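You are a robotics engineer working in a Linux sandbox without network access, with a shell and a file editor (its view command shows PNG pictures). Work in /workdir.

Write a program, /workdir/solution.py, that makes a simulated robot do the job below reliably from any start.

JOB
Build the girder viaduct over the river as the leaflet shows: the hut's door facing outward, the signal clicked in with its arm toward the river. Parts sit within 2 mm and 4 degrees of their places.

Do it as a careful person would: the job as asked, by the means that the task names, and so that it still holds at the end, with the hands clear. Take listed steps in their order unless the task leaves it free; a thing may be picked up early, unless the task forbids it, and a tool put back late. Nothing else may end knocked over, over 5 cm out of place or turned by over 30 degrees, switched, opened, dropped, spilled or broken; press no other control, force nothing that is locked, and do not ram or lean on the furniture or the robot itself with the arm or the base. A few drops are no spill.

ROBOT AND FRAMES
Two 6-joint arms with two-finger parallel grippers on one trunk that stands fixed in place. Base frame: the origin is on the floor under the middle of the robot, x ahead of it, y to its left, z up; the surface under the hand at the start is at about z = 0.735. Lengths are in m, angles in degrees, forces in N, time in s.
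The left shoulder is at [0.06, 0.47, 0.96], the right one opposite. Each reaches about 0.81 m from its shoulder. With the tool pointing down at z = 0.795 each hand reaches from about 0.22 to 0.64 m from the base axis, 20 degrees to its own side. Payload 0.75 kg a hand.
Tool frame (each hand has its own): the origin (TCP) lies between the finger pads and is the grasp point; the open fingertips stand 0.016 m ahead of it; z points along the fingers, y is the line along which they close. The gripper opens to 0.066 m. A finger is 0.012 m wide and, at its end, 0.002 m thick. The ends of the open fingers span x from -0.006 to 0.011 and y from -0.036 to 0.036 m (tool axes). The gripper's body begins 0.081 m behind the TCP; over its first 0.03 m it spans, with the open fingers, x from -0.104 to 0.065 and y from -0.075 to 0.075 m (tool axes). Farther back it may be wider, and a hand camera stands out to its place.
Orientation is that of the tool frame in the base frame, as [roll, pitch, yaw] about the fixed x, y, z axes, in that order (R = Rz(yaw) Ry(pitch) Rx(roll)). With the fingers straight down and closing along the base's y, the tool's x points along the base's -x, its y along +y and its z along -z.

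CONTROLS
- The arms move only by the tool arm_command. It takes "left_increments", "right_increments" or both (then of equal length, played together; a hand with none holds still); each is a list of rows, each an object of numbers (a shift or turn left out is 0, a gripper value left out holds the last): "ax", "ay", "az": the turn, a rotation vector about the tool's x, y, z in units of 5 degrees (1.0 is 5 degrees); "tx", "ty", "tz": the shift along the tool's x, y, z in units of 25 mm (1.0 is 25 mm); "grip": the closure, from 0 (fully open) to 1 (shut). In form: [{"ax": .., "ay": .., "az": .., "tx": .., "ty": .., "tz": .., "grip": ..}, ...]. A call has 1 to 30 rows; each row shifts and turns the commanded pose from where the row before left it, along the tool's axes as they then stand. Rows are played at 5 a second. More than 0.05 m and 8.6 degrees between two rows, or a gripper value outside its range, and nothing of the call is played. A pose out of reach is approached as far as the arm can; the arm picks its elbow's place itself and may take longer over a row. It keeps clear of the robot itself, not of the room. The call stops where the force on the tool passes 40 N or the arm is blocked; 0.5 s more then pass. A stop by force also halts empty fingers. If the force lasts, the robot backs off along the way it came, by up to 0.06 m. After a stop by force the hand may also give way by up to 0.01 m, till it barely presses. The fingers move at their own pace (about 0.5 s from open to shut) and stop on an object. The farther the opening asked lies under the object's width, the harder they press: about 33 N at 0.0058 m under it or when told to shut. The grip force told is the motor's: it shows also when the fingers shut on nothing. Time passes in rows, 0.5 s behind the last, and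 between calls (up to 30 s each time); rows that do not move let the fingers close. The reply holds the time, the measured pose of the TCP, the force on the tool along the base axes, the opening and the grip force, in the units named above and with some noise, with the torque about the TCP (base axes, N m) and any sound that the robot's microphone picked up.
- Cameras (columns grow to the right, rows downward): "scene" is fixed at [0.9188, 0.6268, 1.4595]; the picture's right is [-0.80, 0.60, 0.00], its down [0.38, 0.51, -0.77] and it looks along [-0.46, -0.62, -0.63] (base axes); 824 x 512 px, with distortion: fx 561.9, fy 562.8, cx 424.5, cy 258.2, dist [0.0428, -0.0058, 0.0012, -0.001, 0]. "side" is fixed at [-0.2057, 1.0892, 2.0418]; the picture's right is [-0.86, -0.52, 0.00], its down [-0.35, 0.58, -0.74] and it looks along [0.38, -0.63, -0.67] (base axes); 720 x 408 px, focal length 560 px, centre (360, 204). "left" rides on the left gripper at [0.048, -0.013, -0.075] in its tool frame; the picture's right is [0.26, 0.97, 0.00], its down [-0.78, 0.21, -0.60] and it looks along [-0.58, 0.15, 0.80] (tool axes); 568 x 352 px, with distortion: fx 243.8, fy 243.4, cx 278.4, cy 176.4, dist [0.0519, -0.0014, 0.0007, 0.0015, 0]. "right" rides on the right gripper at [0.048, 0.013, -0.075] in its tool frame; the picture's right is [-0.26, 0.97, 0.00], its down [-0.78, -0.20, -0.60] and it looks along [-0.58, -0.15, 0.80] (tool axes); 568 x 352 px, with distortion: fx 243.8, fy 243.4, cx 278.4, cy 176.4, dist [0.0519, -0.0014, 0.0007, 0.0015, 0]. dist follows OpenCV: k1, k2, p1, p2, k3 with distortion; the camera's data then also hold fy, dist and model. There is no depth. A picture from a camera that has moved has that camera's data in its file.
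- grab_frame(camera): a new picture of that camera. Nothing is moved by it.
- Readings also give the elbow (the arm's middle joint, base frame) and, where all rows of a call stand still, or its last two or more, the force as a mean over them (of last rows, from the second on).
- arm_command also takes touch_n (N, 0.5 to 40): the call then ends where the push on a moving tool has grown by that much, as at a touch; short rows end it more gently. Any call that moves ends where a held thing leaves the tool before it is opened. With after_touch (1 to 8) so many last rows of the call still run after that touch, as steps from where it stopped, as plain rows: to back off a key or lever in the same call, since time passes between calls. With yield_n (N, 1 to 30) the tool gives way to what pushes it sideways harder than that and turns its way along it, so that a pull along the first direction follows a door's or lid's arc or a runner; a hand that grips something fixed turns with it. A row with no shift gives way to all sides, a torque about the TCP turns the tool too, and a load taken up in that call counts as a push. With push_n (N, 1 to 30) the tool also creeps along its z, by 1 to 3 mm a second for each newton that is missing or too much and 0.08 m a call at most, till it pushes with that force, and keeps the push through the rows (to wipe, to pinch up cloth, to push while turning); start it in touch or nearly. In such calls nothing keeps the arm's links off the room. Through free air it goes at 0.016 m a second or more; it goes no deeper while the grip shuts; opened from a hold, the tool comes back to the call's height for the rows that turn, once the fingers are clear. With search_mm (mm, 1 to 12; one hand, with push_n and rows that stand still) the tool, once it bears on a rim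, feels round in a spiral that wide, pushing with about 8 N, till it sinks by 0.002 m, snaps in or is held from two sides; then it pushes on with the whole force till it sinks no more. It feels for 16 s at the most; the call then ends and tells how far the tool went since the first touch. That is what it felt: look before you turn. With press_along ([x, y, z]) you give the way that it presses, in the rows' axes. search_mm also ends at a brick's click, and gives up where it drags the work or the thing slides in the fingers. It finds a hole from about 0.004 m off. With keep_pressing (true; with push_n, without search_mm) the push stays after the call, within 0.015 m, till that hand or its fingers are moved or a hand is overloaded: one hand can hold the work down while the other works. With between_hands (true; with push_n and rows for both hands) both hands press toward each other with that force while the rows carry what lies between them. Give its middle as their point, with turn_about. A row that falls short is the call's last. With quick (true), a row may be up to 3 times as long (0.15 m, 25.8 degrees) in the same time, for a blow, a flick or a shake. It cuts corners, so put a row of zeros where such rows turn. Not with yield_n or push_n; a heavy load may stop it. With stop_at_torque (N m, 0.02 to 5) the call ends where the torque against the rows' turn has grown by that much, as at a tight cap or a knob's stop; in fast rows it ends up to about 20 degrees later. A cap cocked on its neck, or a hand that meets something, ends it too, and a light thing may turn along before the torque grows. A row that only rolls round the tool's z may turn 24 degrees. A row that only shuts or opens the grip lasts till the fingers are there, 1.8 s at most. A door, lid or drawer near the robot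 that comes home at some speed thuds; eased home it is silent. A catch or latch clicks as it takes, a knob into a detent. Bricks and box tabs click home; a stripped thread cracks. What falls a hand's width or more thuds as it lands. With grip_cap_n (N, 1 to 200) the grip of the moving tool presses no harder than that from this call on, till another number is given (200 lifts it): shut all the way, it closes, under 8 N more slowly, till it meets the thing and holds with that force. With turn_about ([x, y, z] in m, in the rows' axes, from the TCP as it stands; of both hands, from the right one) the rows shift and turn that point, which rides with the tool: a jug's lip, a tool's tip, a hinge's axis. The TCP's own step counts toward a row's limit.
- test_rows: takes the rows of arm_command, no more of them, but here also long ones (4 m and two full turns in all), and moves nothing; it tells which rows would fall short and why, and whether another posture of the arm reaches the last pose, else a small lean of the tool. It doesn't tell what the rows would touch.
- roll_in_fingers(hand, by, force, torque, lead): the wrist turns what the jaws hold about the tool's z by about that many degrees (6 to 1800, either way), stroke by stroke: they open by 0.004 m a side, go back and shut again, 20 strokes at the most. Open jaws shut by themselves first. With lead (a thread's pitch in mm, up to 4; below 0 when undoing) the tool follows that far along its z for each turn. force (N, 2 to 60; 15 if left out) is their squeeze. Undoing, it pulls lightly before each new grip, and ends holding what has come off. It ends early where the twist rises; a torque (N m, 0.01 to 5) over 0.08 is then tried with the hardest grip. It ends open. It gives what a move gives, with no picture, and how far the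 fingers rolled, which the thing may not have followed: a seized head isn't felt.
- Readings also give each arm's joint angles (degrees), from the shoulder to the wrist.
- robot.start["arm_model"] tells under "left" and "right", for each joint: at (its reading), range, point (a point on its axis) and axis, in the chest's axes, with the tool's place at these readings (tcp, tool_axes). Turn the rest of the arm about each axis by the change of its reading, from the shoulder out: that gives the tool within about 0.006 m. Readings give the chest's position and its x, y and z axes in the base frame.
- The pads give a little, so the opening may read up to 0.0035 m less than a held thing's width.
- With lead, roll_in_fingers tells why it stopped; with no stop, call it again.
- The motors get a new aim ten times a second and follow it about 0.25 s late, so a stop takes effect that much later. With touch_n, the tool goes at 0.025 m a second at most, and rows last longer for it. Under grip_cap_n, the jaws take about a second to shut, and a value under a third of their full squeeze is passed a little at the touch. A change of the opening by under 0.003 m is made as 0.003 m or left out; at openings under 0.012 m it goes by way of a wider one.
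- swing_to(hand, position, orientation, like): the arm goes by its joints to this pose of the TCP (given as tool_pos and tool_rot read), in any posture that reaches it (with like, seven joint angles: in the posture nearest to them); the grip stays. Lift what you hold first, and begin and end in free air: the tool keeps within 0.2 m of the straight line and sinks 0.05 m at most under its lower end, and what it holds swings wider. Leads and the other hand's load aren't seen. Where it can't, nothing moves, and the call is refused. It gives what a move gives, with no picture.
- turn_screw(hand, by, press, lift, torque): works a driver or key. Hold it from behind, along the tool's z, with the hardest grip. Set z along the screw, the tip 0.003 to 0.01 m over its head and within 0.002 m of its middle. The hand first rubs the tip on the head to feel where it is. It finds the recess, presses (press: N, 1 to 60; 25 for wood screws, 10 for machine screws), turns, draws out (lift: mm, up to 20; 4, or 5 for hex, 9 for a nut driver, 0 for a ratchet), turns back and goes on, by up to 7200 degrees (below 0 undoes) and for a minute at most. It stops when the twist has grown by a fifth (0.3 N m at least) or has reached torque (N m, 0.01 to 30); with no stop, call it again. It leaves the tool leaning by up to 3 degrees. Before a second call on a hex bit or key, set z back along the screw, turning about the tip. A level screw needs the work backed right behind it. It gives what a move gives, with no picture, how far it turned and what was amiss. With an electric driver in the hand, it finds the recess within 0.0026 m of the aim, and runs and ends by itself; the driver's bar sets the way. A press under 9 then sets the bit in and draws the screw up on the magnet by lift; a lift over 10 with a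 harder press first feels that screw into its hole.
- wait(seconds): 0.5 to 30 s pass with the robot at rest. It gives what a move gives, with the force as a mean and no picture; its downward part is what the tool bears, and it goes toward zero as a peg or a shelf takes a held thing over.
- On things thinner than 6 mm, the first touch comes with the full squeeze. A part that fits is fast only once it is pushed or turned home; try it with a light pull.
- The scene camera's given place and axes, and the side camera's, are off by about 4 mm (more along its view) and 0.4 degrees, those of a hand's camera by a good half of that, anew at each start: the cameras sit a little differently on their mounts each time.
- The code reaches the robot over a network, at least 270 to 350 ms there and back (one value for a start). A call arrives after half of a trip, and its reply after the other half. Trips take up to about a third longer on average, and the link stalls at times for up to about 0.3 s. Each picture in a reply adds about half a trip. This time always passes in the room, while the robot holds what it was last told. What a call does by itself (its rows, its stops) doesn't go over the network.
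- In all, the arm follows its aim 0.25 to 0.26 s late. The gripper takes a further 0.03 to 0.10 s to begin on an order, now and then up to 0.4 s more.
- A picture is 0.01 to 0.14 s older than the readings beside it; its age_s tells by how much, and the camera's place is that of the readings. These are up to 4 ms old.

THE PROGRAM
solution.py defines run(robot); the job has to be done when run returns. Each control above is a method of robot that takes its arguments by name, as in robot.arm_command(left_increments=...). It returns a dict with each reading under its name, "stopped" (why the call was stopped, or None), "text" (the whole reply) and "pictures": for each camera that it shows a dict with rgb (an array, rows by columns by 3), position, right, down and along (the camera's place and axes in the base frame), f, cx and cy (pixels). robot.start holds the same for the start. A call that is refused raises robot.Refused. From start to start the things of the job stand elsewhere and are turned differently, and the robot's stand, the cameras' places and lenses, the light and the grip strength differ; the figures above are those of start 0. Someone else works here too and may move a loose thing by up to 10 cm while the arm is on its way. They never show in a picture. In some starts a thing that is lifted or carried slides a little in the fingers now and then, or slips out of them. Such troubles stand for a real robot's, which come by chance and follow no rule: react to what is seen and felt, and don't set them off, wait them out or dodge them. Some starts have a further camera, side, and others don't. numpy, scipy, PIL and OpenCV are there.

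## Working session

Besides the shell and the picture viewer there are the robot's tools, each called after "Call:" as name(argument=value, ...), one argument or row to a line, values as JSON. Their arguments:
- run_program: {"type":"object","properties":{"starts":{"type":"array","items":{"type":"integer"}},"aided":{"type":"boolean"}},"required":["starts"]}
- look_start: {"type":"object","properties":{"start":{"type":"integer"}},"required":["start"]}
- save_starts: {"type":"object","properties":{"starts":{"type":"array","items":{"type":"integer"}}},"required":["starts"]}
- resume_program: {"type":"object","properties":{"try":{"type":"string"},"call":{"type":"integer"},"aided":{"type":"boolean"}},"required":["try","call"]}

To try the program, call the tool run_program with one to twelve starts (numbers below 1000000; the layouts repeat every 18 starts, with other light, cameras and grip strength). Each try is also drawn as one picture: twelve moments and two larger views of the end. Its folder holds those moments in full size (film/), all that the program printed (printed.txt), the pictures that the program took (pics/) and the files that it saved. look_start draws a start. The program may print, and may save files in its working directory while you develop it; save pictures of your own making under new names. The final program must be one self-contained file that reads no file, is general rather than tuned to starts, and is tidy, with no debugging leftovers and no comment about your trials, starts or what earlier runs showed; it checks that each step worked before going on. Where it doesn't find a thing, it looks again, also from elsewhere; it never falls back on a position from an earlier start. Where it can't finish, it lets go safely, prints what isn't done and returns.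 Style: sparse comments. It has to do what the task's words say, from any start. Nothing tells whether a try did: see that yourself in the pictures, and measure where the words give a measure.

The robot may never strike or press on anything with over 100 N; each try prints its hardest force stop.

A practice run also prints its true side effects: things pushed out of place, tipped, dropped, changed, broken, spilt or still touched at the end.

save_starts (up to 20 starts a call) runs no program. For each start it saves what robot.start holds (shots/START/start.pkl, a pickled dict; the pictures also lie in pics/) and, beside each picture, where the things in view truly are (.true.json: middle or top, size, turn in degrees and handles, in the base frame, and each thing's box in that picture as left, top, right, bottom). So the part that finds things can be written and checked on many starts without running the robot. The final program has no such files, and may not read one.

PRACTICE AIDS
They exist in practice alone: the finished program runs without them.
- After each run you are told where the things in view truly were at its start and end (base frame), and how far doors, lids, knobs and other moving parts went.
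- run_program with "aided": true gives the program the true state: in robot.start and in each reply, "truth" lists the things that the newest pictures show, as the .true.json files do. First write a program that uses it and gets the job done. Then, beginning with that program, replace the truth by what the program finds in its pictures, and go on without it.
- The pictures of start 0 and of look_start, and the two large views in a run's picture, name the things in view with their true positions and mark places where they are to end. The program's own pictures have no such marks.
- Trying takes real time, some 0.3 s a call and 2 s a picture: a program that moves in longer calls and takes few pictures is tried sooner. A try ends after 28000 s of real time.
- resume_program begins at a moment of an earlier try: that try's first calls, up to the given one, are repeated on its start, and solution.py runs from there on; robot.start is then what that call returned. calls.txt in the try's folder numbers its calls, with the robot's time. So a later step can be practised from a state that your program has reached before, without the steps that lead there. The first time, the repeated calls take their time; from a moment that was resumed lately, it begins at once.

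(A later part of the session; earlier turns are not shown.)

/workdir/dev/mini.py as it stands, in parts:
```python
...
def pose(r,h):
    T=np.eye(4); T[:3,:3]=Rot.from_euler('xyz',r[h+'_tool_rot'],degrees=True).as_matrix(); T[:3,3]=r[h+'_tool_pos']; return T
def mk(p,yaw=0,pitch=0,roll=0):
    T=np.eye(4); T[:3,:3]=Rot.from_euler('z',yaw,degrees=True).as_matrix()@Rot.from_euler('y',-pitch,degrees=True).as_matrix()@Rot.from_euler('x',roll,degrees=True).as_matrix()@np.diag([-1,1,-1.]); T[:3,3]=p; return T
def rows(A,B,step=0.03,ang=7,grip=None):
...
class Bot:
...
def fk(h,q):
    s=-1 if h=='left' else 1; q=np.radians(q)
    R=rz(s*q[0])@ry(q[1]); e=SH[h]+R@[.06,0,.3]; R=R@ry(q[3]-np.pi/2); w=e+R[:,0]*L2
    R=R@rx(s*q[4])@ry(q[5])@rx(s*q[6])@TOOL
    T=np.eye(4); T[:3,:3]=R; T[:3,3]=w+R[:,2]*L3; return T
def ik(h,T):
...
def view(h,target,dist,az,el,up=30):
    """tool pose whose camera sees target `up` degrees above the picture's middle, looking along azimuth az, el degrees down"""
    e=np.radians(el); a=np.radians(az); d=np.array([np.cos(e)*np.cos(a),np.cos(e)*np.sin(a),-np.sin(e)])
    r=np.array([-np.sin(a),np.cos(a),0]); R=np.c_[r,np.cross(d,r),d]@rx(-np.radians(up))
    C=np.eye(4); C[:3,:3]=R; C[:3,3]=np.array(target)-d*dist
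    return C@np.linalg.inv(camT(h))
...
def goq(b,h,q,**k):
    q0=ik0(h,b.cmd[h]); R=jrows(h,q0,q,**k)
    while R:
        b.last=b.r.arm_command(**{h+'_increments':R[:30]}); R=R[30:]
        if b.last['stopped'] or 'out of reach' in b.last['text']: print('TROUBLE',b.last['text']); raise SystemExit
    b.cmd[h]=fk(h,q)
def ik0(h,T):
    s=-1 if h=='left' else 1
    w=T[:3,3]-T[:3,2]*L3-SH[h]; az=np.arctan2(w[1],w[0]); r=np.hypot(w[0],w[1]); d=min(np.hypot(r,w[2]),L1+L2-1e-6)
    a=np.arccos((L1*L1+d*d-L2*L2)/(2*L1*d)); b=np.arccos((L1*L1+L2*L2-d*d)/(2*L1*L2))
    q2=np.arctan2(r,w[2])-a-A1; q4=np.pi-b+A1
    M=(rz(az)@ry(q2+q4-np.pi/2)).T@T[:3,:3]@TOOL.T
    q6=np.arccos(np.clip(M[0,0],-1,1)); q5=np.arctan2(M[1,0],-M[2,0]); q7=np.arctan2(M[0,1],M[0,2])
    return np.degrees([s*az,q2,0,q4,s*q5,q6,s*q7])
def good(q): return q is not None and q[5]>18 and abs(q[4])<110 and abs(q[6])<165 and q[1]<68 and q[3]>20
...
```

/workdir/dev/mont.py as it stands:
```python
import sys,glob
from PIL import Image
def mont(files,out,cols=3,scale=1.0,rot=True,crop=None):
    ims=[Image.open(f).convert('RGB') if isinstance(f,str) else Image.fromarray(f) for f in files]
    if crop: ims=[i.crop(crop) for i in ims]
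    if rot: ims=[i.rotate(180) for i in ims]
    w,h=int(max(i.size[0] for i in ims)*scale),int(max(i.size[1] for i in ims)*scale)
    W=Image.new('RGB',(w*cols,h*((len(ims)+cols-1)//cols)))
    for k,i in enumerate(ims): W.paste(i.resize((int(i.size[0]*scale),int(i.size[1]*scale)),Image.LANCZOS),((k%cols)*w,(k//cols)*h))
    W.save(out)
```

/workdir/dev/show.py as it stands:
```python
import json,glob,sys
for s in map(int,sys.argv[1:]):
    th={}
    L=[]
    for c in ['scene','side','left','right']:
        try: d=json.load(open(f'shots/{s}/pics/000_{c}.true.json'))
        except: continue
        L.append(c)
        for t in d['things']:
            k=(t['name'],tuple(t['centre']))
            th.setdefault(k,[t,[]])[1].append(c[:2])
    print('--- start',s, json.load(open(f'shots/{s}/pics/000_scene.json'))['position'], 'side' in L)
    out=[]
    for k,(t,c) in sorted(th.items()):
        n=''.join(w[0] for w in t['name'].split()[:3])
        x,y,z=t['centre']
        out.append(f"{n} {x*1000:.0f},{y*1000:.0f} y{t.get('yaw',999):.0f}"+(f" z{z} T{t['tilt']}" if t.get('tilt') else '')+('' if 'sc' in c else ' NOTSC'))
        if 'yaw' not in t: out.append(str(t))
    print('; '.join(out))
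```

View /workdir/dev/a.png

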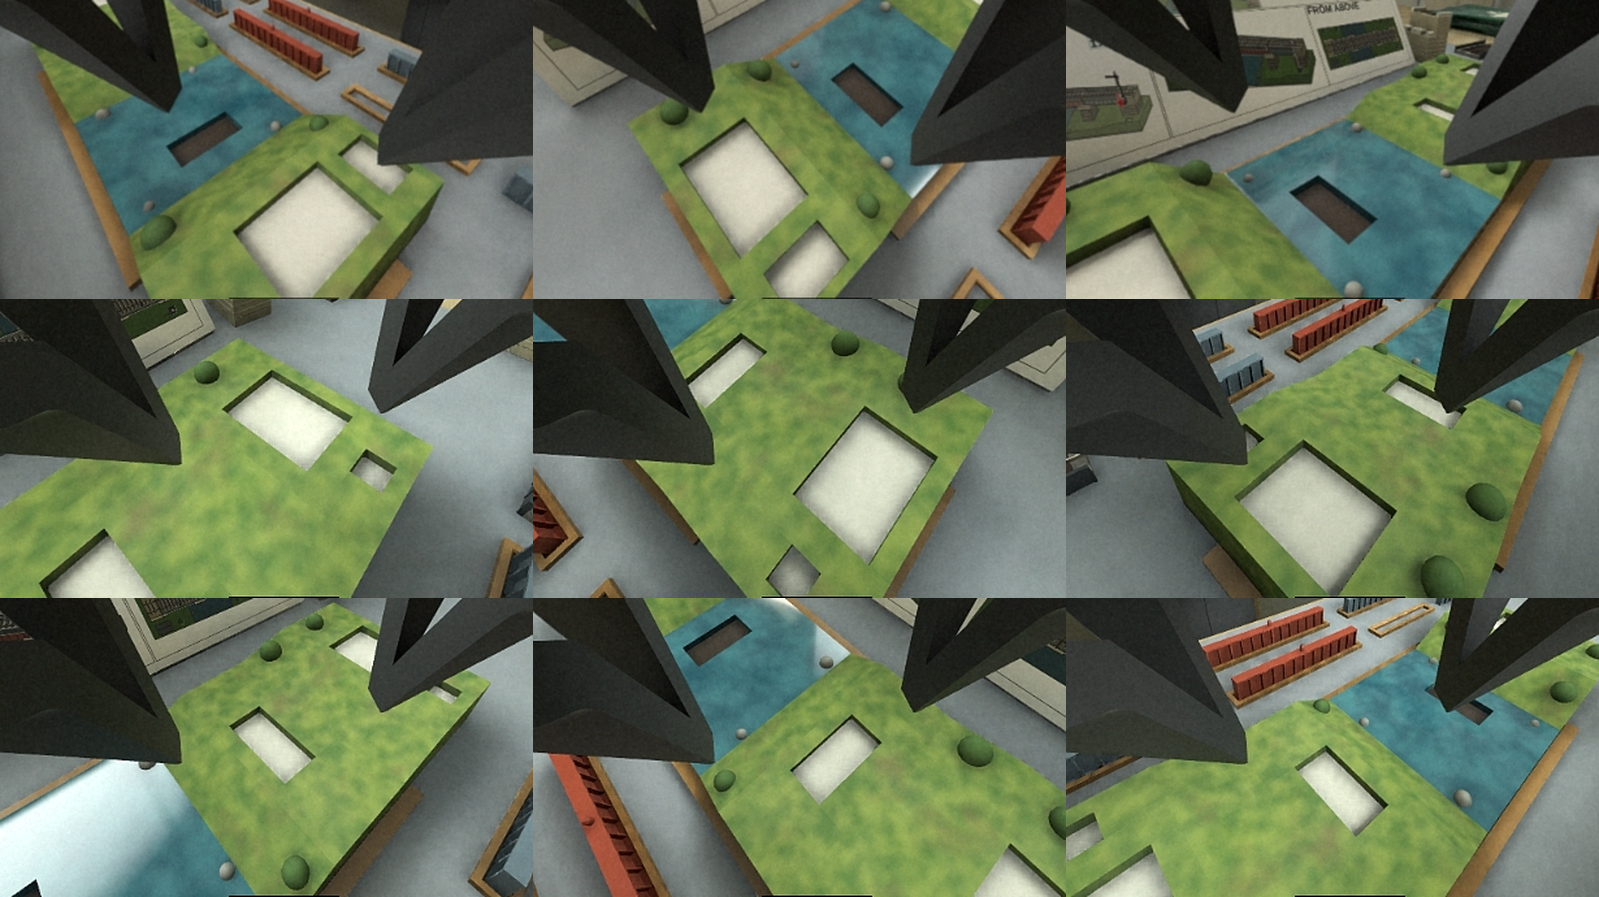

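View /workdir/dev/b.png

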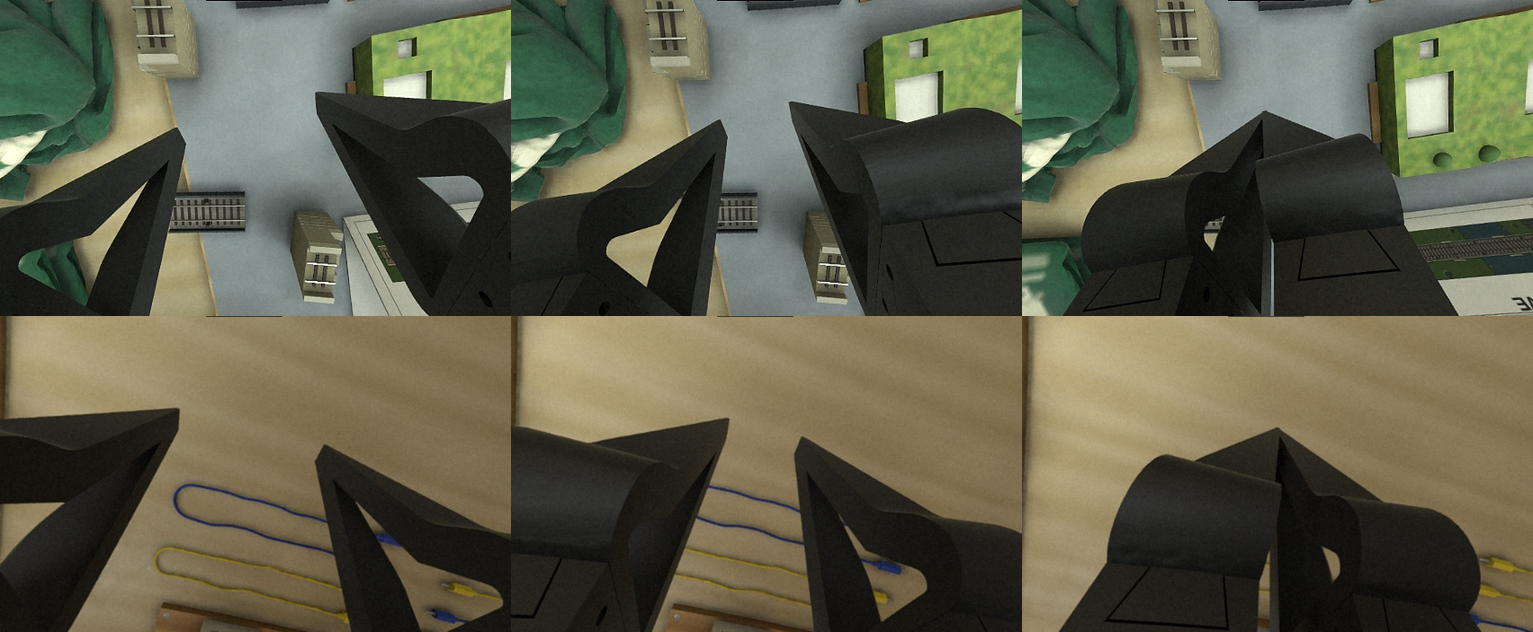

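```bash
cd /workdir
cat > dev/sfm.py <<'E'
import sys,pickle,cv2,numpy as np,scipy.sparse as sp
from scipy.optimize import least_squares
from scipy.spatial.transform import Rotation as Rot
V=pickle.load(open('/workdir/runs/005_start8/views.pkl','rb'))[:95]
def camT(p):
    C=np.eye(4); R=np.c_[p['right'],p['down'],p['along']]; u,s,v=np.linalg.svd(R); C[:3,:3]=u@v; C[:3,3]=p['position']*1000; return C
mask={}
for h in('left','right'):
    st=np.array([v[2]['rgb'].max(2) for v in V if v[1]==h]); m=(np.percentile(st,35,axis=0)<68)&(np.percentile(st,80,axis=0)<105)
    mask[h]=255-cv2.dilate(cv2.morphologyEx(m.astype(np.uint8)*255,cv2.MORPH_CLOSE,np.ones((9,9))),np.ones((11,11)))
cv2.imwrite('/workdir/dev/mask.png',np.hstack([mask['left'],mask['right']]))
sift=cv2.SIFT_create(contrastThreshold=0.012); F=[]
for v in V:
    p=v[2]; g=cv2.cvtColor(p['rgb'],cv2.COLOR_RGB2GRAY); k,d=sift.detectAndCompute(g,mask[v[1]])
    K=np.array([[p['f'],0,p['cx']],[0,p['fy'],p['cy']],[0,0,1]]); uv=np.array([x.pt for x in k])-0.25
    d=np.sqrt(d/d.sum(1,keepdims=True)); F.append((cv2.undistortPoints(uv[:,None],K,p['dist'])[:,0],d.astype(np.float32)))
C=[camT(v[2]) for v in V]
par={}
def find(a):
    while par.setdefault(a,a)!=a: a=par[a]
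    return a
for i in range(len(V)):
    for j in range(i):
        S=F[i][1]@F[j][1].T; D=np.sqrt(np.maximum(2-2*S,0)); b=D.argmin(1); s=np.partition(D,1,1); a=np.nonzero((s[:,0]<0.8*s[:,1])&(D.argmin(0)[b]==np.arange(len(b))))[0]; b=b[a]
        if len(a)<8: continue
        r1=np.c_[F[i][0][a],np.ones(len(a))]@C[i][:3,:3].T; r2=np.c_[F[j][0][b],np.ones(len(a))]@C[j][:3,:3].T
        p1=C[i][:3,3]+r1*((760-C[i][2,3])/r1[:,2])[:,None]; p2=C[j][:3,3]+r2*((760-C[j][2,3])/r2[:,2])[:,None]
        ok=np.linalg.norm(p1-p2,axis=1)<70; a,b=a[ok],b[ok]
        if len(a)<10: continue
        E,m=cv2.findEssentialMat(F[i][0][a],F[j][0][b],np.eye(3),cv2.RANSAC,.999,0.8/244)
        if m is None or m.sum()<10: continue
        for x,y in zip(a[m[:,0]>0],b[m[:,0]>0]): par[find((i,x))]=find((j,y))
tr={}
for a in list(par): tr.setdefault(find(a),[]).append(a)
tr=[t for t in tr.values() if len({x[0] for x in t})==len(t) and len(t)>=2]
P=[];ob=[]
for t in tr:
    A=np.zeros((3,3));B=np.zeros(3);rs=[]
    for i,k in t:
        r=C[i][:3,:3]@np.r_[F[i][0][k],1]; r/=np.linalg.norm(r); M=np.eye(3)-np.outer(r,r); A+=M;B+=M@C[i][:3,3]; rs.append(r)
    if (np.array(rs)@np.array(rs).T).min()>0.98: continue
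    X=np.linalg.solve(A,B)
    if not 690<X[2]<1000: continue
    for i,k in t: ob.append((i,len(P),*F[i][0][k]))
    P.append(X)
P=np.array(P); ob=np.array(ob); ci=ob[:,0].astype(int); pi=ob[:,1].astype(int); n=len(V); print(len(P),len(ob),np.bincount(ci,minlength=n))
R0=np.array([c[:3,:3] for c in C]); t0=np.array([c[:3,3] for c in C]); R=R0.copy(); t=t0.copy()
import scipy.sparse.linalg as sl
def hat(v): return np.cross(np.eye(3)[None],v[:,None,:])
for it in range(40):
    d=P[pi]-t[ci]; X=np.einsum('nji,nj->ni',R[ci],d); z=X[:,2].clip(20); r=(X[:,:2]/z[:,None]-ob[:,2:])*244
    Jp=np.zeros((len(X),2,3)); Jp[:,0,0]=Jp[:,1,1]=244/z; Jp[:,:,2]=-244*X[:,:2]/z[:,None]**2; Jp=Jp@R[ci].transpose(0,2,1)
    Jr=Jp@hat(d); e=np.linalg.norm(r,axis=1); c=max(0.7,20*0.8**it); w=1/np.sqrt(1+(e/c)**2)/c*1.5
    J=np.concatenate([-Jp,Jr,Jp],2)*w[:,None,None]; cols=np.c_[ci[:,None]*6+np.arange(6),n*6+pi[:,None]*3+np.arange(3)]
    J=sp.csr_matrix((J.ravel(),(np.repeat(np.arange(2*len(X)),9),np.repeat(cols,2,0).ravel())),shape=(2*len(X),n*6+3*len(P)))
    pw=np.r_[np.tile([1/6**2]*3+[1/0.06**2]*3,n),np.full(3*len(P),1e-5)]
    pr=np.r_[np.c_[t-t0,Rot.from_matrix(R@R0.transpose(0,2,1)).as_rotvec()].ravel(),np.zeros(3*len(P))]
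    x=-sl.spsolve((J.T@J+sp.diags(pw)).tocsc(),J.T@(r*w[:,None]).ravel()+pw*pr)
    c6=x[:n*6].reshape(n,6); t+=c6[:,:3]; R=Rot.from_rotvec(c6[:,3:]).as_matrix()@R; P+=x[n*6:].reshape(-1,3)
print(np.median(e),(e<1).mean(),np.bincount(ci[e<1],minlength=n))
np.set_printoptions(suppress=True,precision=1,linewidth=150)
for i in list(range(0,n,5)): print(i,V[i][0],t[i]-t0[i],Rot.from_matrix(R[i]@R0[i].T).as_rotvec(degrees=True))
pickle.dump((R,t,P,ci,pi,ob[:,2:],e,mask),open('/workdir/dev/sfm.pkl','wb'))
E
time python3 dev/sfm.py
```

```text
1723 4823 [ 39  95  73  41  31  31  10  54  36  28   8   4  30  20   0  25  32  34
  24  11  23   0  69  96 110 177  36  84  24  23  23  22  57   0  33  33
   6   6  20  61   0  51  35   6   6  40  51   0  20  72  77  92 156 166
 104  76  71 132 126 104   0   5   5   9  11  28  18  26  29   0  39  26
  18  11  12  16   0  26  19  12   0  81  89  69 117  73  81 106 150 138
 117 187 149 122 120]
0.23157605410647641 0.9073190959983413 [ 35  86  66  38  27  28   9  42  35  27   8   4  27  16   0  23  29  28
  20  11  22   0  65  82 102 157  32  73  22  22  15  20  40   0  28  23
   6   3  15  55   0  42  32   6   5  37  49   0  19  63  65  86 152 149
 103  73  66 127 118  96   0   5   5   6  11  26  15  22  23   0  35  24
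  18  11   9  16   0  23  18  12   0  70  84  63 104  67  74  91 141 131
 110 173 139 114 107]
0 tall [ 2.6 -0.9  1.6] [-2.1 -1.2  2.9]
5 tall [ 3.3 -5.   1.3] [-2.1 -0.7  2.5]
10 low [4.8 0.7 7.7] [-2.7  0.3  2.1]
15 hut [ 2.3 -0.   3.5] [-1.4 -1.7  3.6]
20 hut [ 4.3 -1.   1. ] [-2.1 -0.9  2.7]
25 signal [-0.1 -2.6 -2.3] [-2.7 -0.4  2.8]
30 ldeck [  2.  -11.9   4.7] [-0.1 -2.4  3.6]
35 ldeck [-20.4  -9.8   3.6] [ -1.  -11.9   3. ]
40 sgird [0. 0. 0.] [0. 0. 0.]
45 lgird [2.3 5.9 1.6] [-2.5  3.   3.4]
50 riverL [ 0.5  2.7 -2.3] [-2.9  0.8  2.4]
55 riverL [-1.4 -0.9 -1.6] [-2.8  0.3  1.9]
60 abut [0. 0. 0.] [0. 0. 0.]
65 abut [-3.8 -0.5 -1.2] [ 2.6 -2.1  2.3]
70 sdeck [ 0.6 -2.3 -3.2] [4.2 2.4 2.5]
75 sgird2 [-4.5  6.   2.7] [0.5 3.3 3.3]
80 sgird2 [0. 0. 0.] [0. 0. 0.]
85 riverR [-1.  -3.2 -2.1] [ 2.3 -2.6  1.7]
90 riverRM [-5.   0.8 -0.2] [0.4 1.4 3. ]
real	0m43.356s
user	0m59.372s
sys	0m1.563s
```

```bash
cd /workdir; cat > dev/ortho.py <<'E'
import pickle,cv2,numpy as np
V=pickle.load(open('/workdir/runs/005_start8/views.pkl','rb'))[:95]
R,t,P,ci,pi,ob,e,mask=pickle.load(open('/workdir/dev/sfm.pkl','rb'))
nin=np.bincount(ci[e<1],minlength=95)
def proj(i,X):
    p=V[i][2]; Y=(X-t[i])@R[i]; z=np.where(Y[...,2]>10,Y[...,2],np.nan); x=Y[...,0]/z; y=Y[...,1]/z; r2=x*x+y*y; k=p['dist']; g=1+k[0]*r2+k[1]*r2*r2
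    return np.nan_to_num(p['f']*(x*g+2*k[2]*x*y+k[3]*(r2+2*x*x))+p['cx'],nan=-99).clip(-99,999),np.nan_to_num(p['fy']*(y*g+k[2]*(r2+2*y*y)+2*k[3]*x*y)+p['cy'],nan=-99).clip(-99,999)
def ortho(o,a,b,ra,rb,s,ids,k=3):
    A,B=np.meshgrid(np.arange(ra[0],ra[1],1/s),np.arange(rb[1],rb[0],-1/s)); X=np.array(o)+A[...,None]*np.array(a)+B[...,None]*np.array(b); n=np.cross(a,b)
    acc=0;ws=1e-30
    for i in ids:
        u,v=proj(i,X); u=u.astype(np.float32); v=v.astype(np.float32)
        im=cv2.remap(V[i][2]['rgb'],u,v,cv2.INTER_CUBIC).astype(float); m=cv2.remap(mask[V[i][1]],u,v,cv2.INTER_NEAREST)>0
        d=t[i]-X; L=np.linalg.norm(d,axis=2); w=m*(np.maximum(d@n,0)/L*(100/L))**(2*k); acc=acc+im*w[...,None]; ws=ws+w
    im=(acc/ws[...,None]).astype(np.uint8).copy()
    for x in range(int(np.ceil(ra[0]/10))*10,int(ra[1]),10): c=int((x-ra[0])*s); cv2.line(im,(c,0),(c,8),(255,255,0)); cv2.putText(im,str(x),(c-8,18),0,.3,(255,255,0))
    for y in range(int(np.ceil(rb[0]/10))*10,int(rb[1]),10): c=int((rb[1]-y)*s); cv2.line(im,(0,c),(8,c),(255,255,0)); cv2.putText(im,str(y),(10,c+3),0,.3,(255,255,0))
    return im
E
python3 - <<'E'
import sys; sys.path.insert(0,'/workdir/dev')
from ortho import *
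from PIL import Image
np.set_printoptions(suppress=True,precision=1,linewidth=170)
cnt=np.bincount(pi[e<0.7],minlength=len(P)); Q=P[cnt>=3]; Q=Q[(abs(Q[:,0]-455)<62)&(abs(Q[:,1]+50)<190)]
u=-(Q[:,1]+50)
print([(a,np.median(Q[(u>=a)&(u<a+10),2]).round(1).item()) for a in range(-190,190,10) if ((u>=a)&(u<a+10)).sum()>1])
ids=[i for i in range(95) if nin[i]>50]
im=ortho([455,-50,776],[0,-1,0],[1,0,0],(-205,205),(-80,80),4,ids,5); Image.fromarray(im).save('/workdir/dev/a.png')
E
```

```text
[(-190, 752.5), (-160, 779.2), (-150, 779.2), (-140, 779.0), (-130, 773.5), (-120, 767.2), (-110, 760.3), (-100, 756.1), (-90, 754.2), (-80, 753.6), (-60, 752.7), (-30, 753.1), (-20, 753.0), (-10, 751.7), (0, 752.1), (10, 755.5), (20, 761.8), (30, 764.5), (40, 767.1), (50, 767.0), (60, 767.3), (70, 767.2), (80, 767.2), (90, 769.4), (100, 772.0), (110, 773.9), (120, 776.0), (130, 776.2), (140, 775.6), (170, 776.3)]
```

View /workdir/dev/a.png

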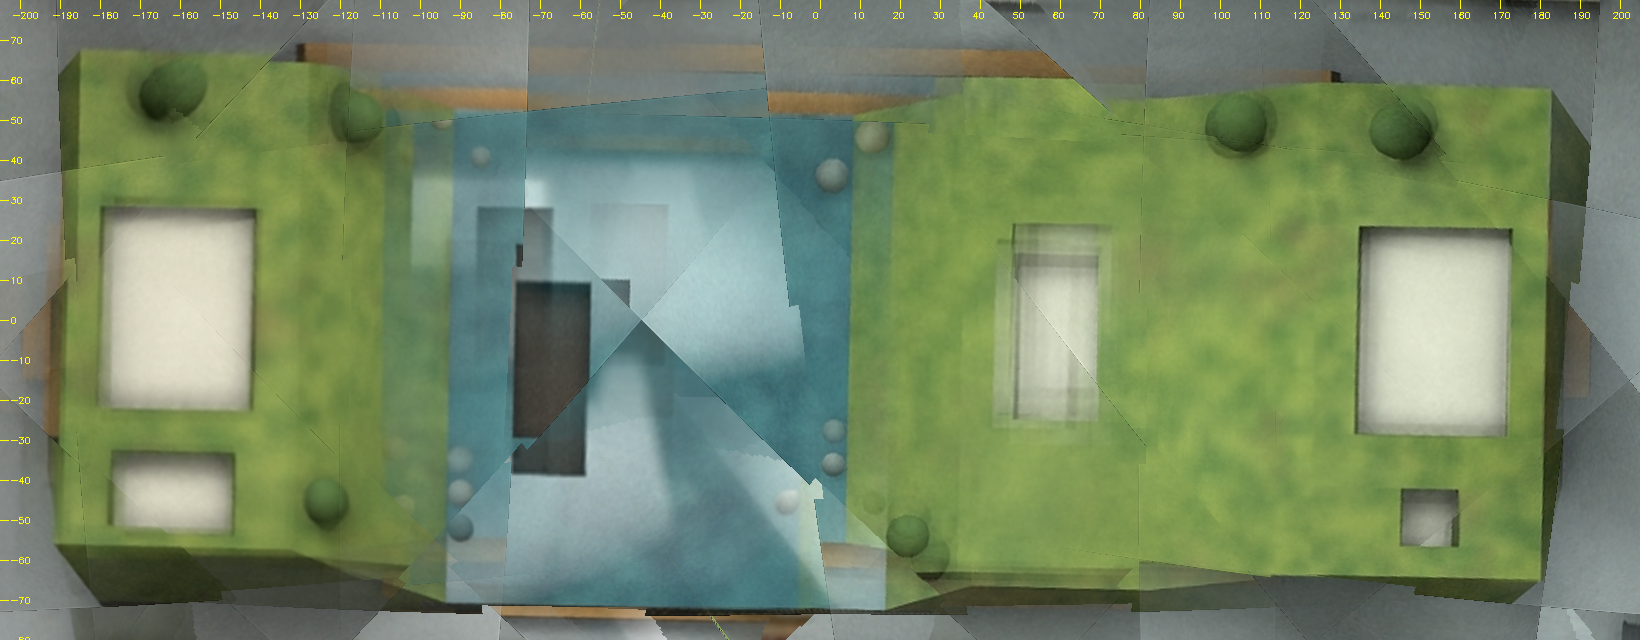

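```bash
cd /workdir; cat dev/mini.py > solution.py; cat >> solution.py <<'E'
import sys
def tilted(p,az,t):
    T=mk(p,az,t); return T
def run(robot):
    sys.stdout=open('log.txt','w',buffering=1)
    b=Bot(robot); out=[]; t0=time.time()
    def rec(tag,h,pic,extra=None):
        out.append((tag,h,robot.grab_frame(camera=h)['pictures'][h] if pic else None,b.last,b.cmd[h].copy(),extra))
    goq(b,'right',ik('right',mk([0.3,-0.45,1.05])))
    for h,T in (('left',mk([0.47,0.02,0.87],-90,35)),('right',mk([0.43,-0.12,0.87],20,10))):
        q=ik(h,T); print(q); goq(b,h,q); t0=time.time()
        st=np.array([.2,.3,0,.3,.3,.3,.3])*np.array([1,-1,0,1,1,1,1])
        for k,i in enumerate(list(range(1,11))+list(range(9,-11,-1))+list(range(-9,6))):
            goq(b,h,q+st*i); rec('fric',h,k%3==0,q+st*i)
        print('45 calls, 15 pics',time.time()-t0)
        goq(b,h,ik(h,mk([0.3,0.45 if h=='left' else -0.45,1.05])))
    pickle.dump(out,open('exp.pkl','wb'))
    T=mk([0.36,0.0,0.98],-60,10); goq(b,'left',ik('left',T))
    for yaw in (-150,-105,-60,-15,30,75):
        q=ik('left',mk([0.36,0.0,0.98],yaw,0))
        if q is None: print('no',yaw); continue
        goq(b,'left',q)
        if yaw==-150:
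            W=view('right',[0.36,0,1.05],0.27,90,5,8); q=ik('right',W); print(q); goq(b,'right',q)
        rec('shape','right',True)
    goq(b,'right',ik('right',mk([0.3,-0.45,1.05])))
    goq(b,'left',ik('left',mk([0.4,0.4,1.0],-90,0)))
    for yaw,t,g in ((-90,0,.8),(-90,30,.8),(-90,40,.8),(-90,50,.8),(-90,60,.8),(-90,70,.8),(-90,50,0),(-90,60,0),(90,-30,.8),(90,-40,.8),(90,-50,.8)):
        q=ik('left',mk([0.52,0.42,0.85],yaw,t))
        if not good(q): print('no',yaw,t,q); continue
        goq(b,'left',q); b.last=robot.arm_command(left_increments=[dict(grip=g)])
        R=rows(b.cmd['left'],mk([0.52,0.42,0.725],yaw,t),step=0.005)
        b.last=robot.arm_command(left_increments=R,touch_n=10); print(yaw,t,g,b.last['left_tool_pos'],b.last['left_tool_rot'],b.last['left_contact_force'],b.last['stopped'])
        rec('touch','left',True,(yaw,t,g)); b.cmd['left']=pose(b.last,'left'); goq(b,'left',q); print('  back',b.last['left_tool_pos'])
    pickle.dump(out,open('exp.pkl','wb'))
E
```

```text
(no output)
```

Call:
run_program(
  starts=[8],
)

```text
start 8: the program ran to its end; ended at 286 s after 196 calls; force stops 0; side effects: none; picture: runs/006_start8/film.png
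truly, at the start (base frame, m): tall pier middle [0.475, 0.296, 0.78], turned -113.0 degrees; low pier middle [0.576, 0.294, 0.772], turned -16.0 degrees; abutment middle [0.585, -0.3, 0.78], turned -103.0 degrees; abutment middle [0.366, -0.407, 0.78], turned 82.0 degrees; long girder middle [0.295, -0.05, 0.757], turned -90.0 degrees; short girder middle [0.295, 0.09, 0.757], turned -90.0 degrees; short girder middle [0.295, -0.19, 0.757], turned -90.0 degrees; long girder middle [0.343, -0.05, 0.757], turned -90.0 degrees; short girder middle [0.348, 0.198, 0.757], turned -93.0 degrees; short girder middle [0.343, -0.19, 0.757], turned -90.0 degrees; long track deck middle [0.266, 0.294, 0.75], turned -91.0 degrees; short track deck middle [0.322, -0.297, 0.75], turned 83.0 degrees; short track deck middle [0.54, -0.412, 0.75], turned 81.0 degrees; brick hut middle [0.385, 0.308, 0.765], turned 132.0 degrees; semaphore signal middle [0.39, 0.198, 0.798], turned -90.0 degrees; river scene middle [0.455, -0.05, 0.766], turned -90.0 degrees
truly, at the end (base frame, m): tall pier middle [0.475, 0.296, 0.78], turned -113.0 degrees; low pier middle [0.576, 0.294, 0.772], turned -16.0 degrees; abutment middle [0.585, -0.3, 0.78], turned -103.0 degrees; abutment middle [0.366, -0.407, 0.78], turned 82.0 degrees; long girder middle [0.295, -0.05, 0.757], turned -90.0 degrees; short girder middle [0.295, 0.09, 0.757], turned -90.0 degrees; short girder middle [0.295, -0.19, 0.757], turned -90.0 degrees; long girder middle [0.343, -0.05, 0.757], turned -90.0 degrees; short girder middle [0.348, 0.198, 0.757], turned -93.0 degrees; short girder middle [0.343, -0.19, 0.757], turned -90.0 degrees; long track deck middle [0.266, 0.294, 0.75], turned -91.0 degrees; short track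 deck middle [0.322, -0.297, 0.75], turned 83.0 degrees; short track deck middle [0.54, -0.412, 0.75], turned 81.0 degrees; brick hut middle [0.385, 0.308, 0.765], turned 132.0 degrees; semaphore signal middle [0.39, 0.198, 0.798], turned -90.0 degrees; green club t-shirt middle [0.383, -0.58, 0.765], its own corners (two of the hem, then the upper outer ends) [[0.306, -0.559, 0.737], [0.372, -0.609, 0.74], [0.371, -0.666, 0.736], [0.328, -0.491, 0.736]], the middle of its top edge [0.482, -0.605, 0.744], 18% lying open
```

```bash
cd /workdir; cut -c1-170 runs/006_start8/log.txt; python3 - <<'E'
import sys,glob,pickle; sys.path.insert(0,'/workdir/dev')
from mont import mont
from mini import *
np.set_printoptions(suppress=True,precision=2,linewidth=170)
V=pickle.load(open('/workdir/runs/006_start8/exp.pkl','rb'))
mont([v[2]['rgb'] for v in V if v[0]=='shape'],'/workdir/dev/a.png',3,1.6,crop=(130,0,440,280))
for v in V[:45:2]+V[45:90:3]:
    h=v[1]; q=ik0(h,pose(v[3],h)); print(h[0],np.delete(v[5]-V[0 if h=='left' else 45][5],2)[:2],np.delete(v[5]-q,2),v[3][h+'_contact_force'])
E
```

```text
[ 39.28959439  43.04312014   0.          67.38599609  34.71057108
  51.22298918 -68.48667028]
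45 calls, 15 pics 40.765681743621826
[45.06155834 30.38793698  0.         83.55935434 -5.02713195 57.07854154
 27.46378538]
45 calls, 15 pics 41.42413091659546
[  22.65566009   -4.63180964    0.          110.01930252   59.49014639
   62.61364303 -105.70651324]
-90 0 0.8 [0.5219, 0.4175, 0.7515] [179.7, 0.9, 90.4] [-2.8, -0.1, 1.8] stopped in row 24 (left hand): the force on the tool changed by as much as was asked; the commande
  back [0.5155, 0.4203, 0.8393]
-90 30 0.8 [0.5191, 0.4194, 0.7527] [179.8, 30.3, 89.9] [-3.2, 0.4, 2.3] stopped in row 23 (left hand): the force on the tool changed by as much as was asked; the command
  back [0.5174, 0.4195, 0.8387]
-90 40 0.8 [0.5202, 0.4188, 0.7528] [-179.7, 40.1, 90.2] [0.8, 0.0, 2.2] stopped in row 22 (left hand): the force on the tool changed by as much as was asked; the command
  back [0.5211, 0.4194, 0.8411]
-90 50 0.8 [0.5202, 0.4195, 0.7524] [179.9, 50.2, 89.8] [1.3, 1.4, 1.2] stopped in row 23 (left hand): the force on the tool changed by as much as was asked; the commande
  back [0.5209, 0.421, 0.8432]
-90 60 0.8 [0.52, 0.42, 0.7519] [179.8, 59.8, 89.5] [1.2, 2.5, 1.1] stopped in row 23 (left hand): the force on the tool changed by as much as was asked; the commanded po
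  back [0.5212, 0.4196, 0.8426]
-90 70 0.8 [0.5222, 0.42, 0.7673] [-175.7, 69.9, 95.1] [7.0, 3.2, 0.3] stopped in row 20 (left hand): the force on the tool changed by as much as was asked; the commanded
  back [0.5167, 0.4191, 0.8429]
-90 50 0 [0.5178, 0.422, 0.7528] [179.0, 50.2, 89.0] [5.2, 1.9, 0.4] stopped in row 23 (left hand): the force on the tool changed by as much as was asked; the commanded p
  back [0.5198, 0.4189, 0.8438]
-90 60 0 [0.5202, 0.4184, 0.7517] [179.0, 60.2, 88.7] [0.8, 1.3, 2.3] stopped in row 23 (left hand): the force on the tool changed by as much as was asked; the commanded 
  back [0.5213, 0.4187, 0.8425]
90 -30 0.8 [0.5205, 0.421, 0.7494] [-179.4, -29.6, -90.1] [-1.3, 0.2, 2.3] stopped in row 24 (left hand): the force on the tool changed by as much as was asked; the comma
  back [0.5165, 0.4193, 0.84]
90 -40 0.8 [0.5198, 0.4184, 0.7483] [179.7, -40.0, -89.8] [-0.9, 0.7, 2.0] stopped in row 23 (left hand): the force on the tool changed by as much as was asked; the comma
  back [0.5199, 0.4199, 0.8433]
90 -50 0.8 [0.5225, 0.4209, 0.7523] [179.1, -49.6, -88.7] [5.2, 0.5, 1.7] stopped in row 24 (left hand): the force on the tool changed by as much as was asked; the comman
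  back [0.5175, 0.419, 0.843]
l [0. 0.] [ 0.21 -0.99  0.16 -0.44  0.02  0.41] [11.4, -8.7, -3.2]
l [ 0.4 -0.6] [ 0.22 -1.23  0.04 -0.34  0.38  0.34] [12.6, -9.4, -3.8]
l [ 0.8 -1.2] [ 0.16 -1.29  0.1  -0.29  0.37  0.17] [12.7, -9.7, -3.6]
l [ 1.2 -1.8] [ 0.17 -1.23  0.14 -0.25  0.19  0.27] [11.9, -10.9, -3.7]
l [ 1.6 -2.4] [ 0.04 -1.18 -0.03 -0.1   0.5   0.03] [10.3, -8.4, -3.9]
l [ 1.6 -2.4] [-0.12 -0.93 -0.   -0.22 -0.34 -0.26] [3.8, -2.5, -3.9]
l [ 1.2 -1.8] [-0.1  -0.33 -0.14 -0.28 -0.19  0.28] [-0.4, 0.2, -1.4]
l [ 0.8 -1.2] [-0.21  0.27 -0.32 -0.15 -0.32  0.01] [-6.4, 5.5, 0.5]
l [ 0.4 -0.6] [-0.02  0.49 -0.37 -0.64 -0.37  0.32] [-9.1, 8.9, 1.0]
l [0. 0.] [-0.16  0.44 -0.14 -0.27 -0.24  0.06] [-6.0, 5.0, 0.6]
l [-0.4  0.6] [-0.1   0.47 -0.23 -0.53 -0.34  0.22] [-8.6, 6.4, 2.2]
l [-0.8  1.2] [-0.07  0.54 -0.26 -0.45 -0.39  0.44] [-6.6, 6.0, 1.2]
l [-1.2  1.8] [-0.16  0.69 -0.6  -0.57 -0.08  0.54] [-6.5, 4.8, 2.0]
l [-1.6  2.4] [-0.06  0.54 -0.41 -0.61 -0.25  0.47] [-6.5, 5.2, 1.9]
l [-2.  3.] [-0.02  0.28  0.07 -0.46 -0.64  0.02] [-7.7, 4.9, 1.1]
l [-2.  3.] [ 0.1   0.26 -0.05 -0.29 -0.14  0.41] [-6.3, 5.1, 0.8]
l [-1.6  2.4] [ 0.13 -0.39  0.5  -0.12 -0.08  0.1 ] [4.6, -2.7, -0.8]
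l [-1.2  1.8] [ 0.2  -0.94  0.43 -0.26  0.15  0.34] [8.8, -8.5, -2.9]
l [-0.8  1.2] [ 0.02 -1.23  0.19  0.16  0.31 -0.02] [11.3, -8.9, -4.4]
l [-0.4  0.6] [ 0.17 -1.25  0.07 -0.41  0.44  0.43] [12.6, -10.0, -3.8]
l [0. 0.] [ 0.1  -1.43  0.5   0.14 -0.02 -0.01] [10.9, -10.1, -4.3]
l [ 0.4 -0.6] [ 0.2  -1.1  -0.15 -0.37  0.43  0.37] [12.6, -11.3, -4.0]
l [ 0.8 -1.2] [ 0.25 -1.35  0.28 -0.25 -0.07  0.4 ] [11.8, -9.3, -4.6]
r [0. 0.] [ 0.2  -0.36  0.39  0.32 -0.42  0.1 ] [-0.5, -1.7, 1.2]
r [ 0.6 -0.9] [ 0.22 -1.24  0.72  0.19 -0.41  0.24] [5.7, 6.7, -1.0]
r [ 1.2 -1.8] [ 0.1  -1.36  0.38  0.39  0.03 -0.14] [8.3, 9.5, -4.0]
r [ 1.8 -2.7] [ 0.18 -1.6   0.72  0.49 -0.16  0.25] [9.1, 9.5, -2.5]
r [ 1.2 -1.8] [-0.13 -0.55 -0.29  0.08 -0.43 -0.19] [-3.1, -2.8, -1.5]
r [ 0.6 -0.9] [-0.18  0.02 -0.01  0.19 -0.84 -0.23] [-6.4, -6.8, 1.0]
r [0. 0.] [-0.1   0.05 -0.06  0.06 -0.83 -0.46] [-6.7, -6.5, 1.3]
r [-0.6  0.9] [ 0.03  0.14 -0.17 -0.36 -0.56 -0.01] [-7.4, -6.6, 1.7]
r [-1.2  1.8] [-0.11  0.   -0.01 -0.26 -0.76 -0.04] [-7.8, -7.7, 0.0]
r [-1.8  2.7] [-0.2   0.07 -0.13  0.04 -0.6   0.03] [-7.5, -6.2, 1.4]
r [-2.  3.] [ 0.08 -0.38  0.39  0.37 -0.53 -0.18] [-2.3, -0.6, 1.9]
r [-1.4  2.1] [ 0.3  -1.17  0.59 -0.04 -0.11  0.39] [7.7, 6.7, -1.2]
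r [-0.8  1.2] [ 0.07 -1.49  0.39  0.58  0.06 -0.17] [9.3, 9.3, -2.6]
r [-0.2  0.3] [ 0.11 -1.49  0.42  0.52 -0.26 -0.05] [5.6, 4.6, -3.8]
r [ 0.4 -0.6] [ 0.26 -1.61  0.6   0.12 -0.44  0.12] [6.5, 7.0, -3.8]
```

View /workdir/dev/a.png

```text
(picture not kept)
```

```bash
cd /workdir
python3 - <<'E'
import sys,glob,pickle; sys.path.insert(0,'/workdir/dev')
from mini import *
import cv2
np.set_printoptions(suppress=True,precision=2,linewidth=170)
V=pickle.load(open('/workdir/runs/006_start8/exp.pkl','rb'))
im=np.full((600,1500,3),255,np.uint8)
for k,S in enumerate((V[:45],V[45:90])):
    h=S[0][1]; qc=np.array([np.delete(v[5],2) for v in S]); qm=np.array([np.delete(ik0(h,pose(v[3],h)),2) for v in S]); qr=np.array([np.delete(v[3][h+'_joint angles'],2) for v in S])
    print((qm-qr).mean(0),(qm-qr).std(0))
    for j in range(6):
        c=qc[:,j].mean(); x=(j*250+10+np.arange(45)*5.2)
        for Q,col in ((qc,(0,0,0)),(qm,(0,0,255)),(qr,(0,160,0))):
            cv2.polylines(im,[np.c_[x,k*300+150-(Q[:,j]-c)*38].astype(np.int32)],False,col,1,cv2.LINE_AA)
cv2.imwrite('/workdir/dev/a.png',im)
E
```

```text
[-0.01 -0.09  0.13  0.08 -0.04 -0.03] [0.03 0.04 0.07 0.06 0.07 0.07]
[ 0.01 -0.1   0.14 -0.03 -0.09  0.07] [0.03 0.04 0.06 0.05 0.06 0.05]
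```

View /workdir/dev/a.png

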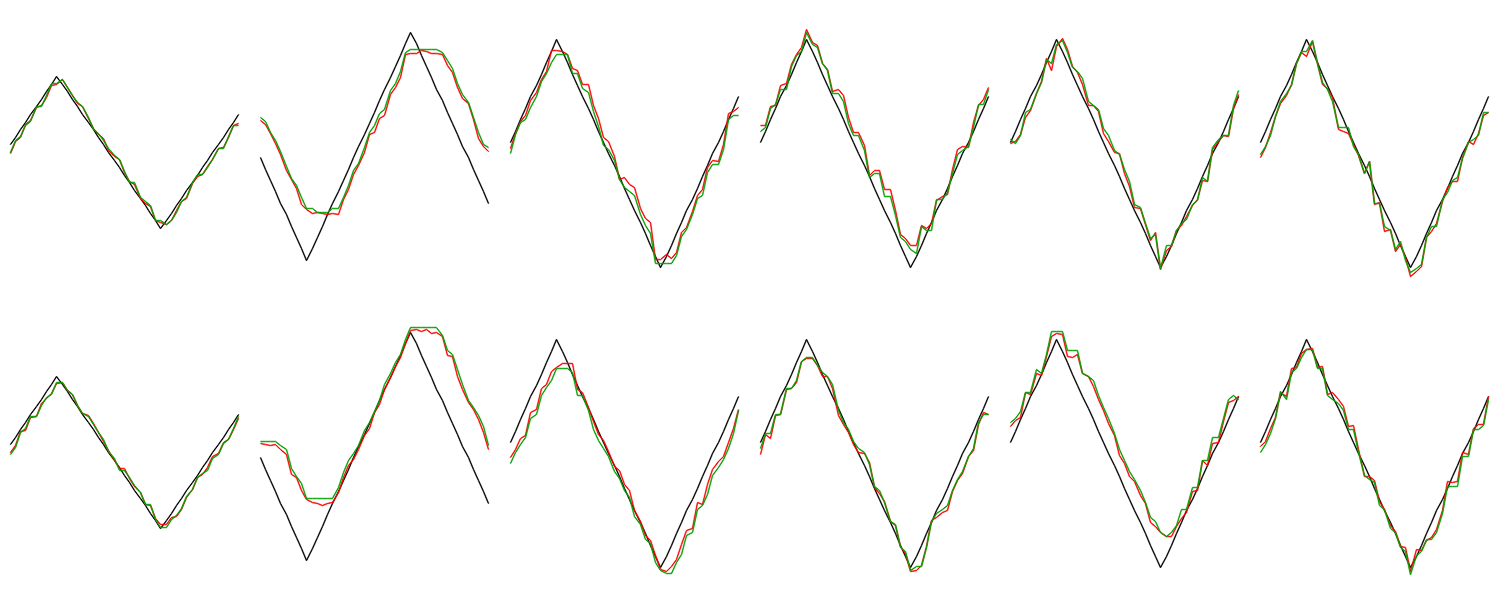

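```bash
cd /workdir; cat dev/mini.py > solution.py; cat >> solution.py <<'E'
import sys
def run(robot):
    sys.stdout=open('log.txt','w',buffering=1)
    b=Bot(robot); out=[]; h='left'
    def rec(tag): out.append((tag,b.last,b.cmd[h].copy()))
    goq(b,'right',ik('right',mk([0.3,-0.45,1.05])))
    q=ik(h,mk([0.47,0.02,0.87],-90,35)); goq(b,h,q)
    for i in range(8): b.last=robot.wait(seconds=0.5); rec('wait')
    for i in range(12): b.last=robot.arm_command(left_increments=[dict(tx=0.0)]); rec('zero')
    for i in range(8): b.last=robot.arm_command(left_increments=[dict(tx=0.0)]*6); rec('zero6')
    for j,s in ((0,.04),(5,.1),(3,.07),(1,.1),(4,.1)):
        for i in range(30):
            q=q.copy(); q[j]+=s if i<18 else -s; goq(b,h,q); rec('j%d'%j)
    for i in range(14):
        q=q+np.array([.2,.3,0,.3,.3,.3,.3]); T=fk(h,q); d=np.linalg.norm((T-b.cmd[h])[:3,3])
        b.last=robot.arm_command(left_increments=rows(b.cmd[h],T,step=d/7.5)); b.cmd[h]=T; rec('slow')
    for i in range(14):
        q=q+np.array([.2,.3,0,.3,.3,.3,.3])*0.3; T=fk(h,q)
        b.last=robot.arm_command(left_increments=rows(b.cmd[h],T),touch_n=30); b.cmd[h]=T; rec('touch')
    pickle.dump(out,open('exp.pkl','wb'))
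E
```

```text
(no output)
```

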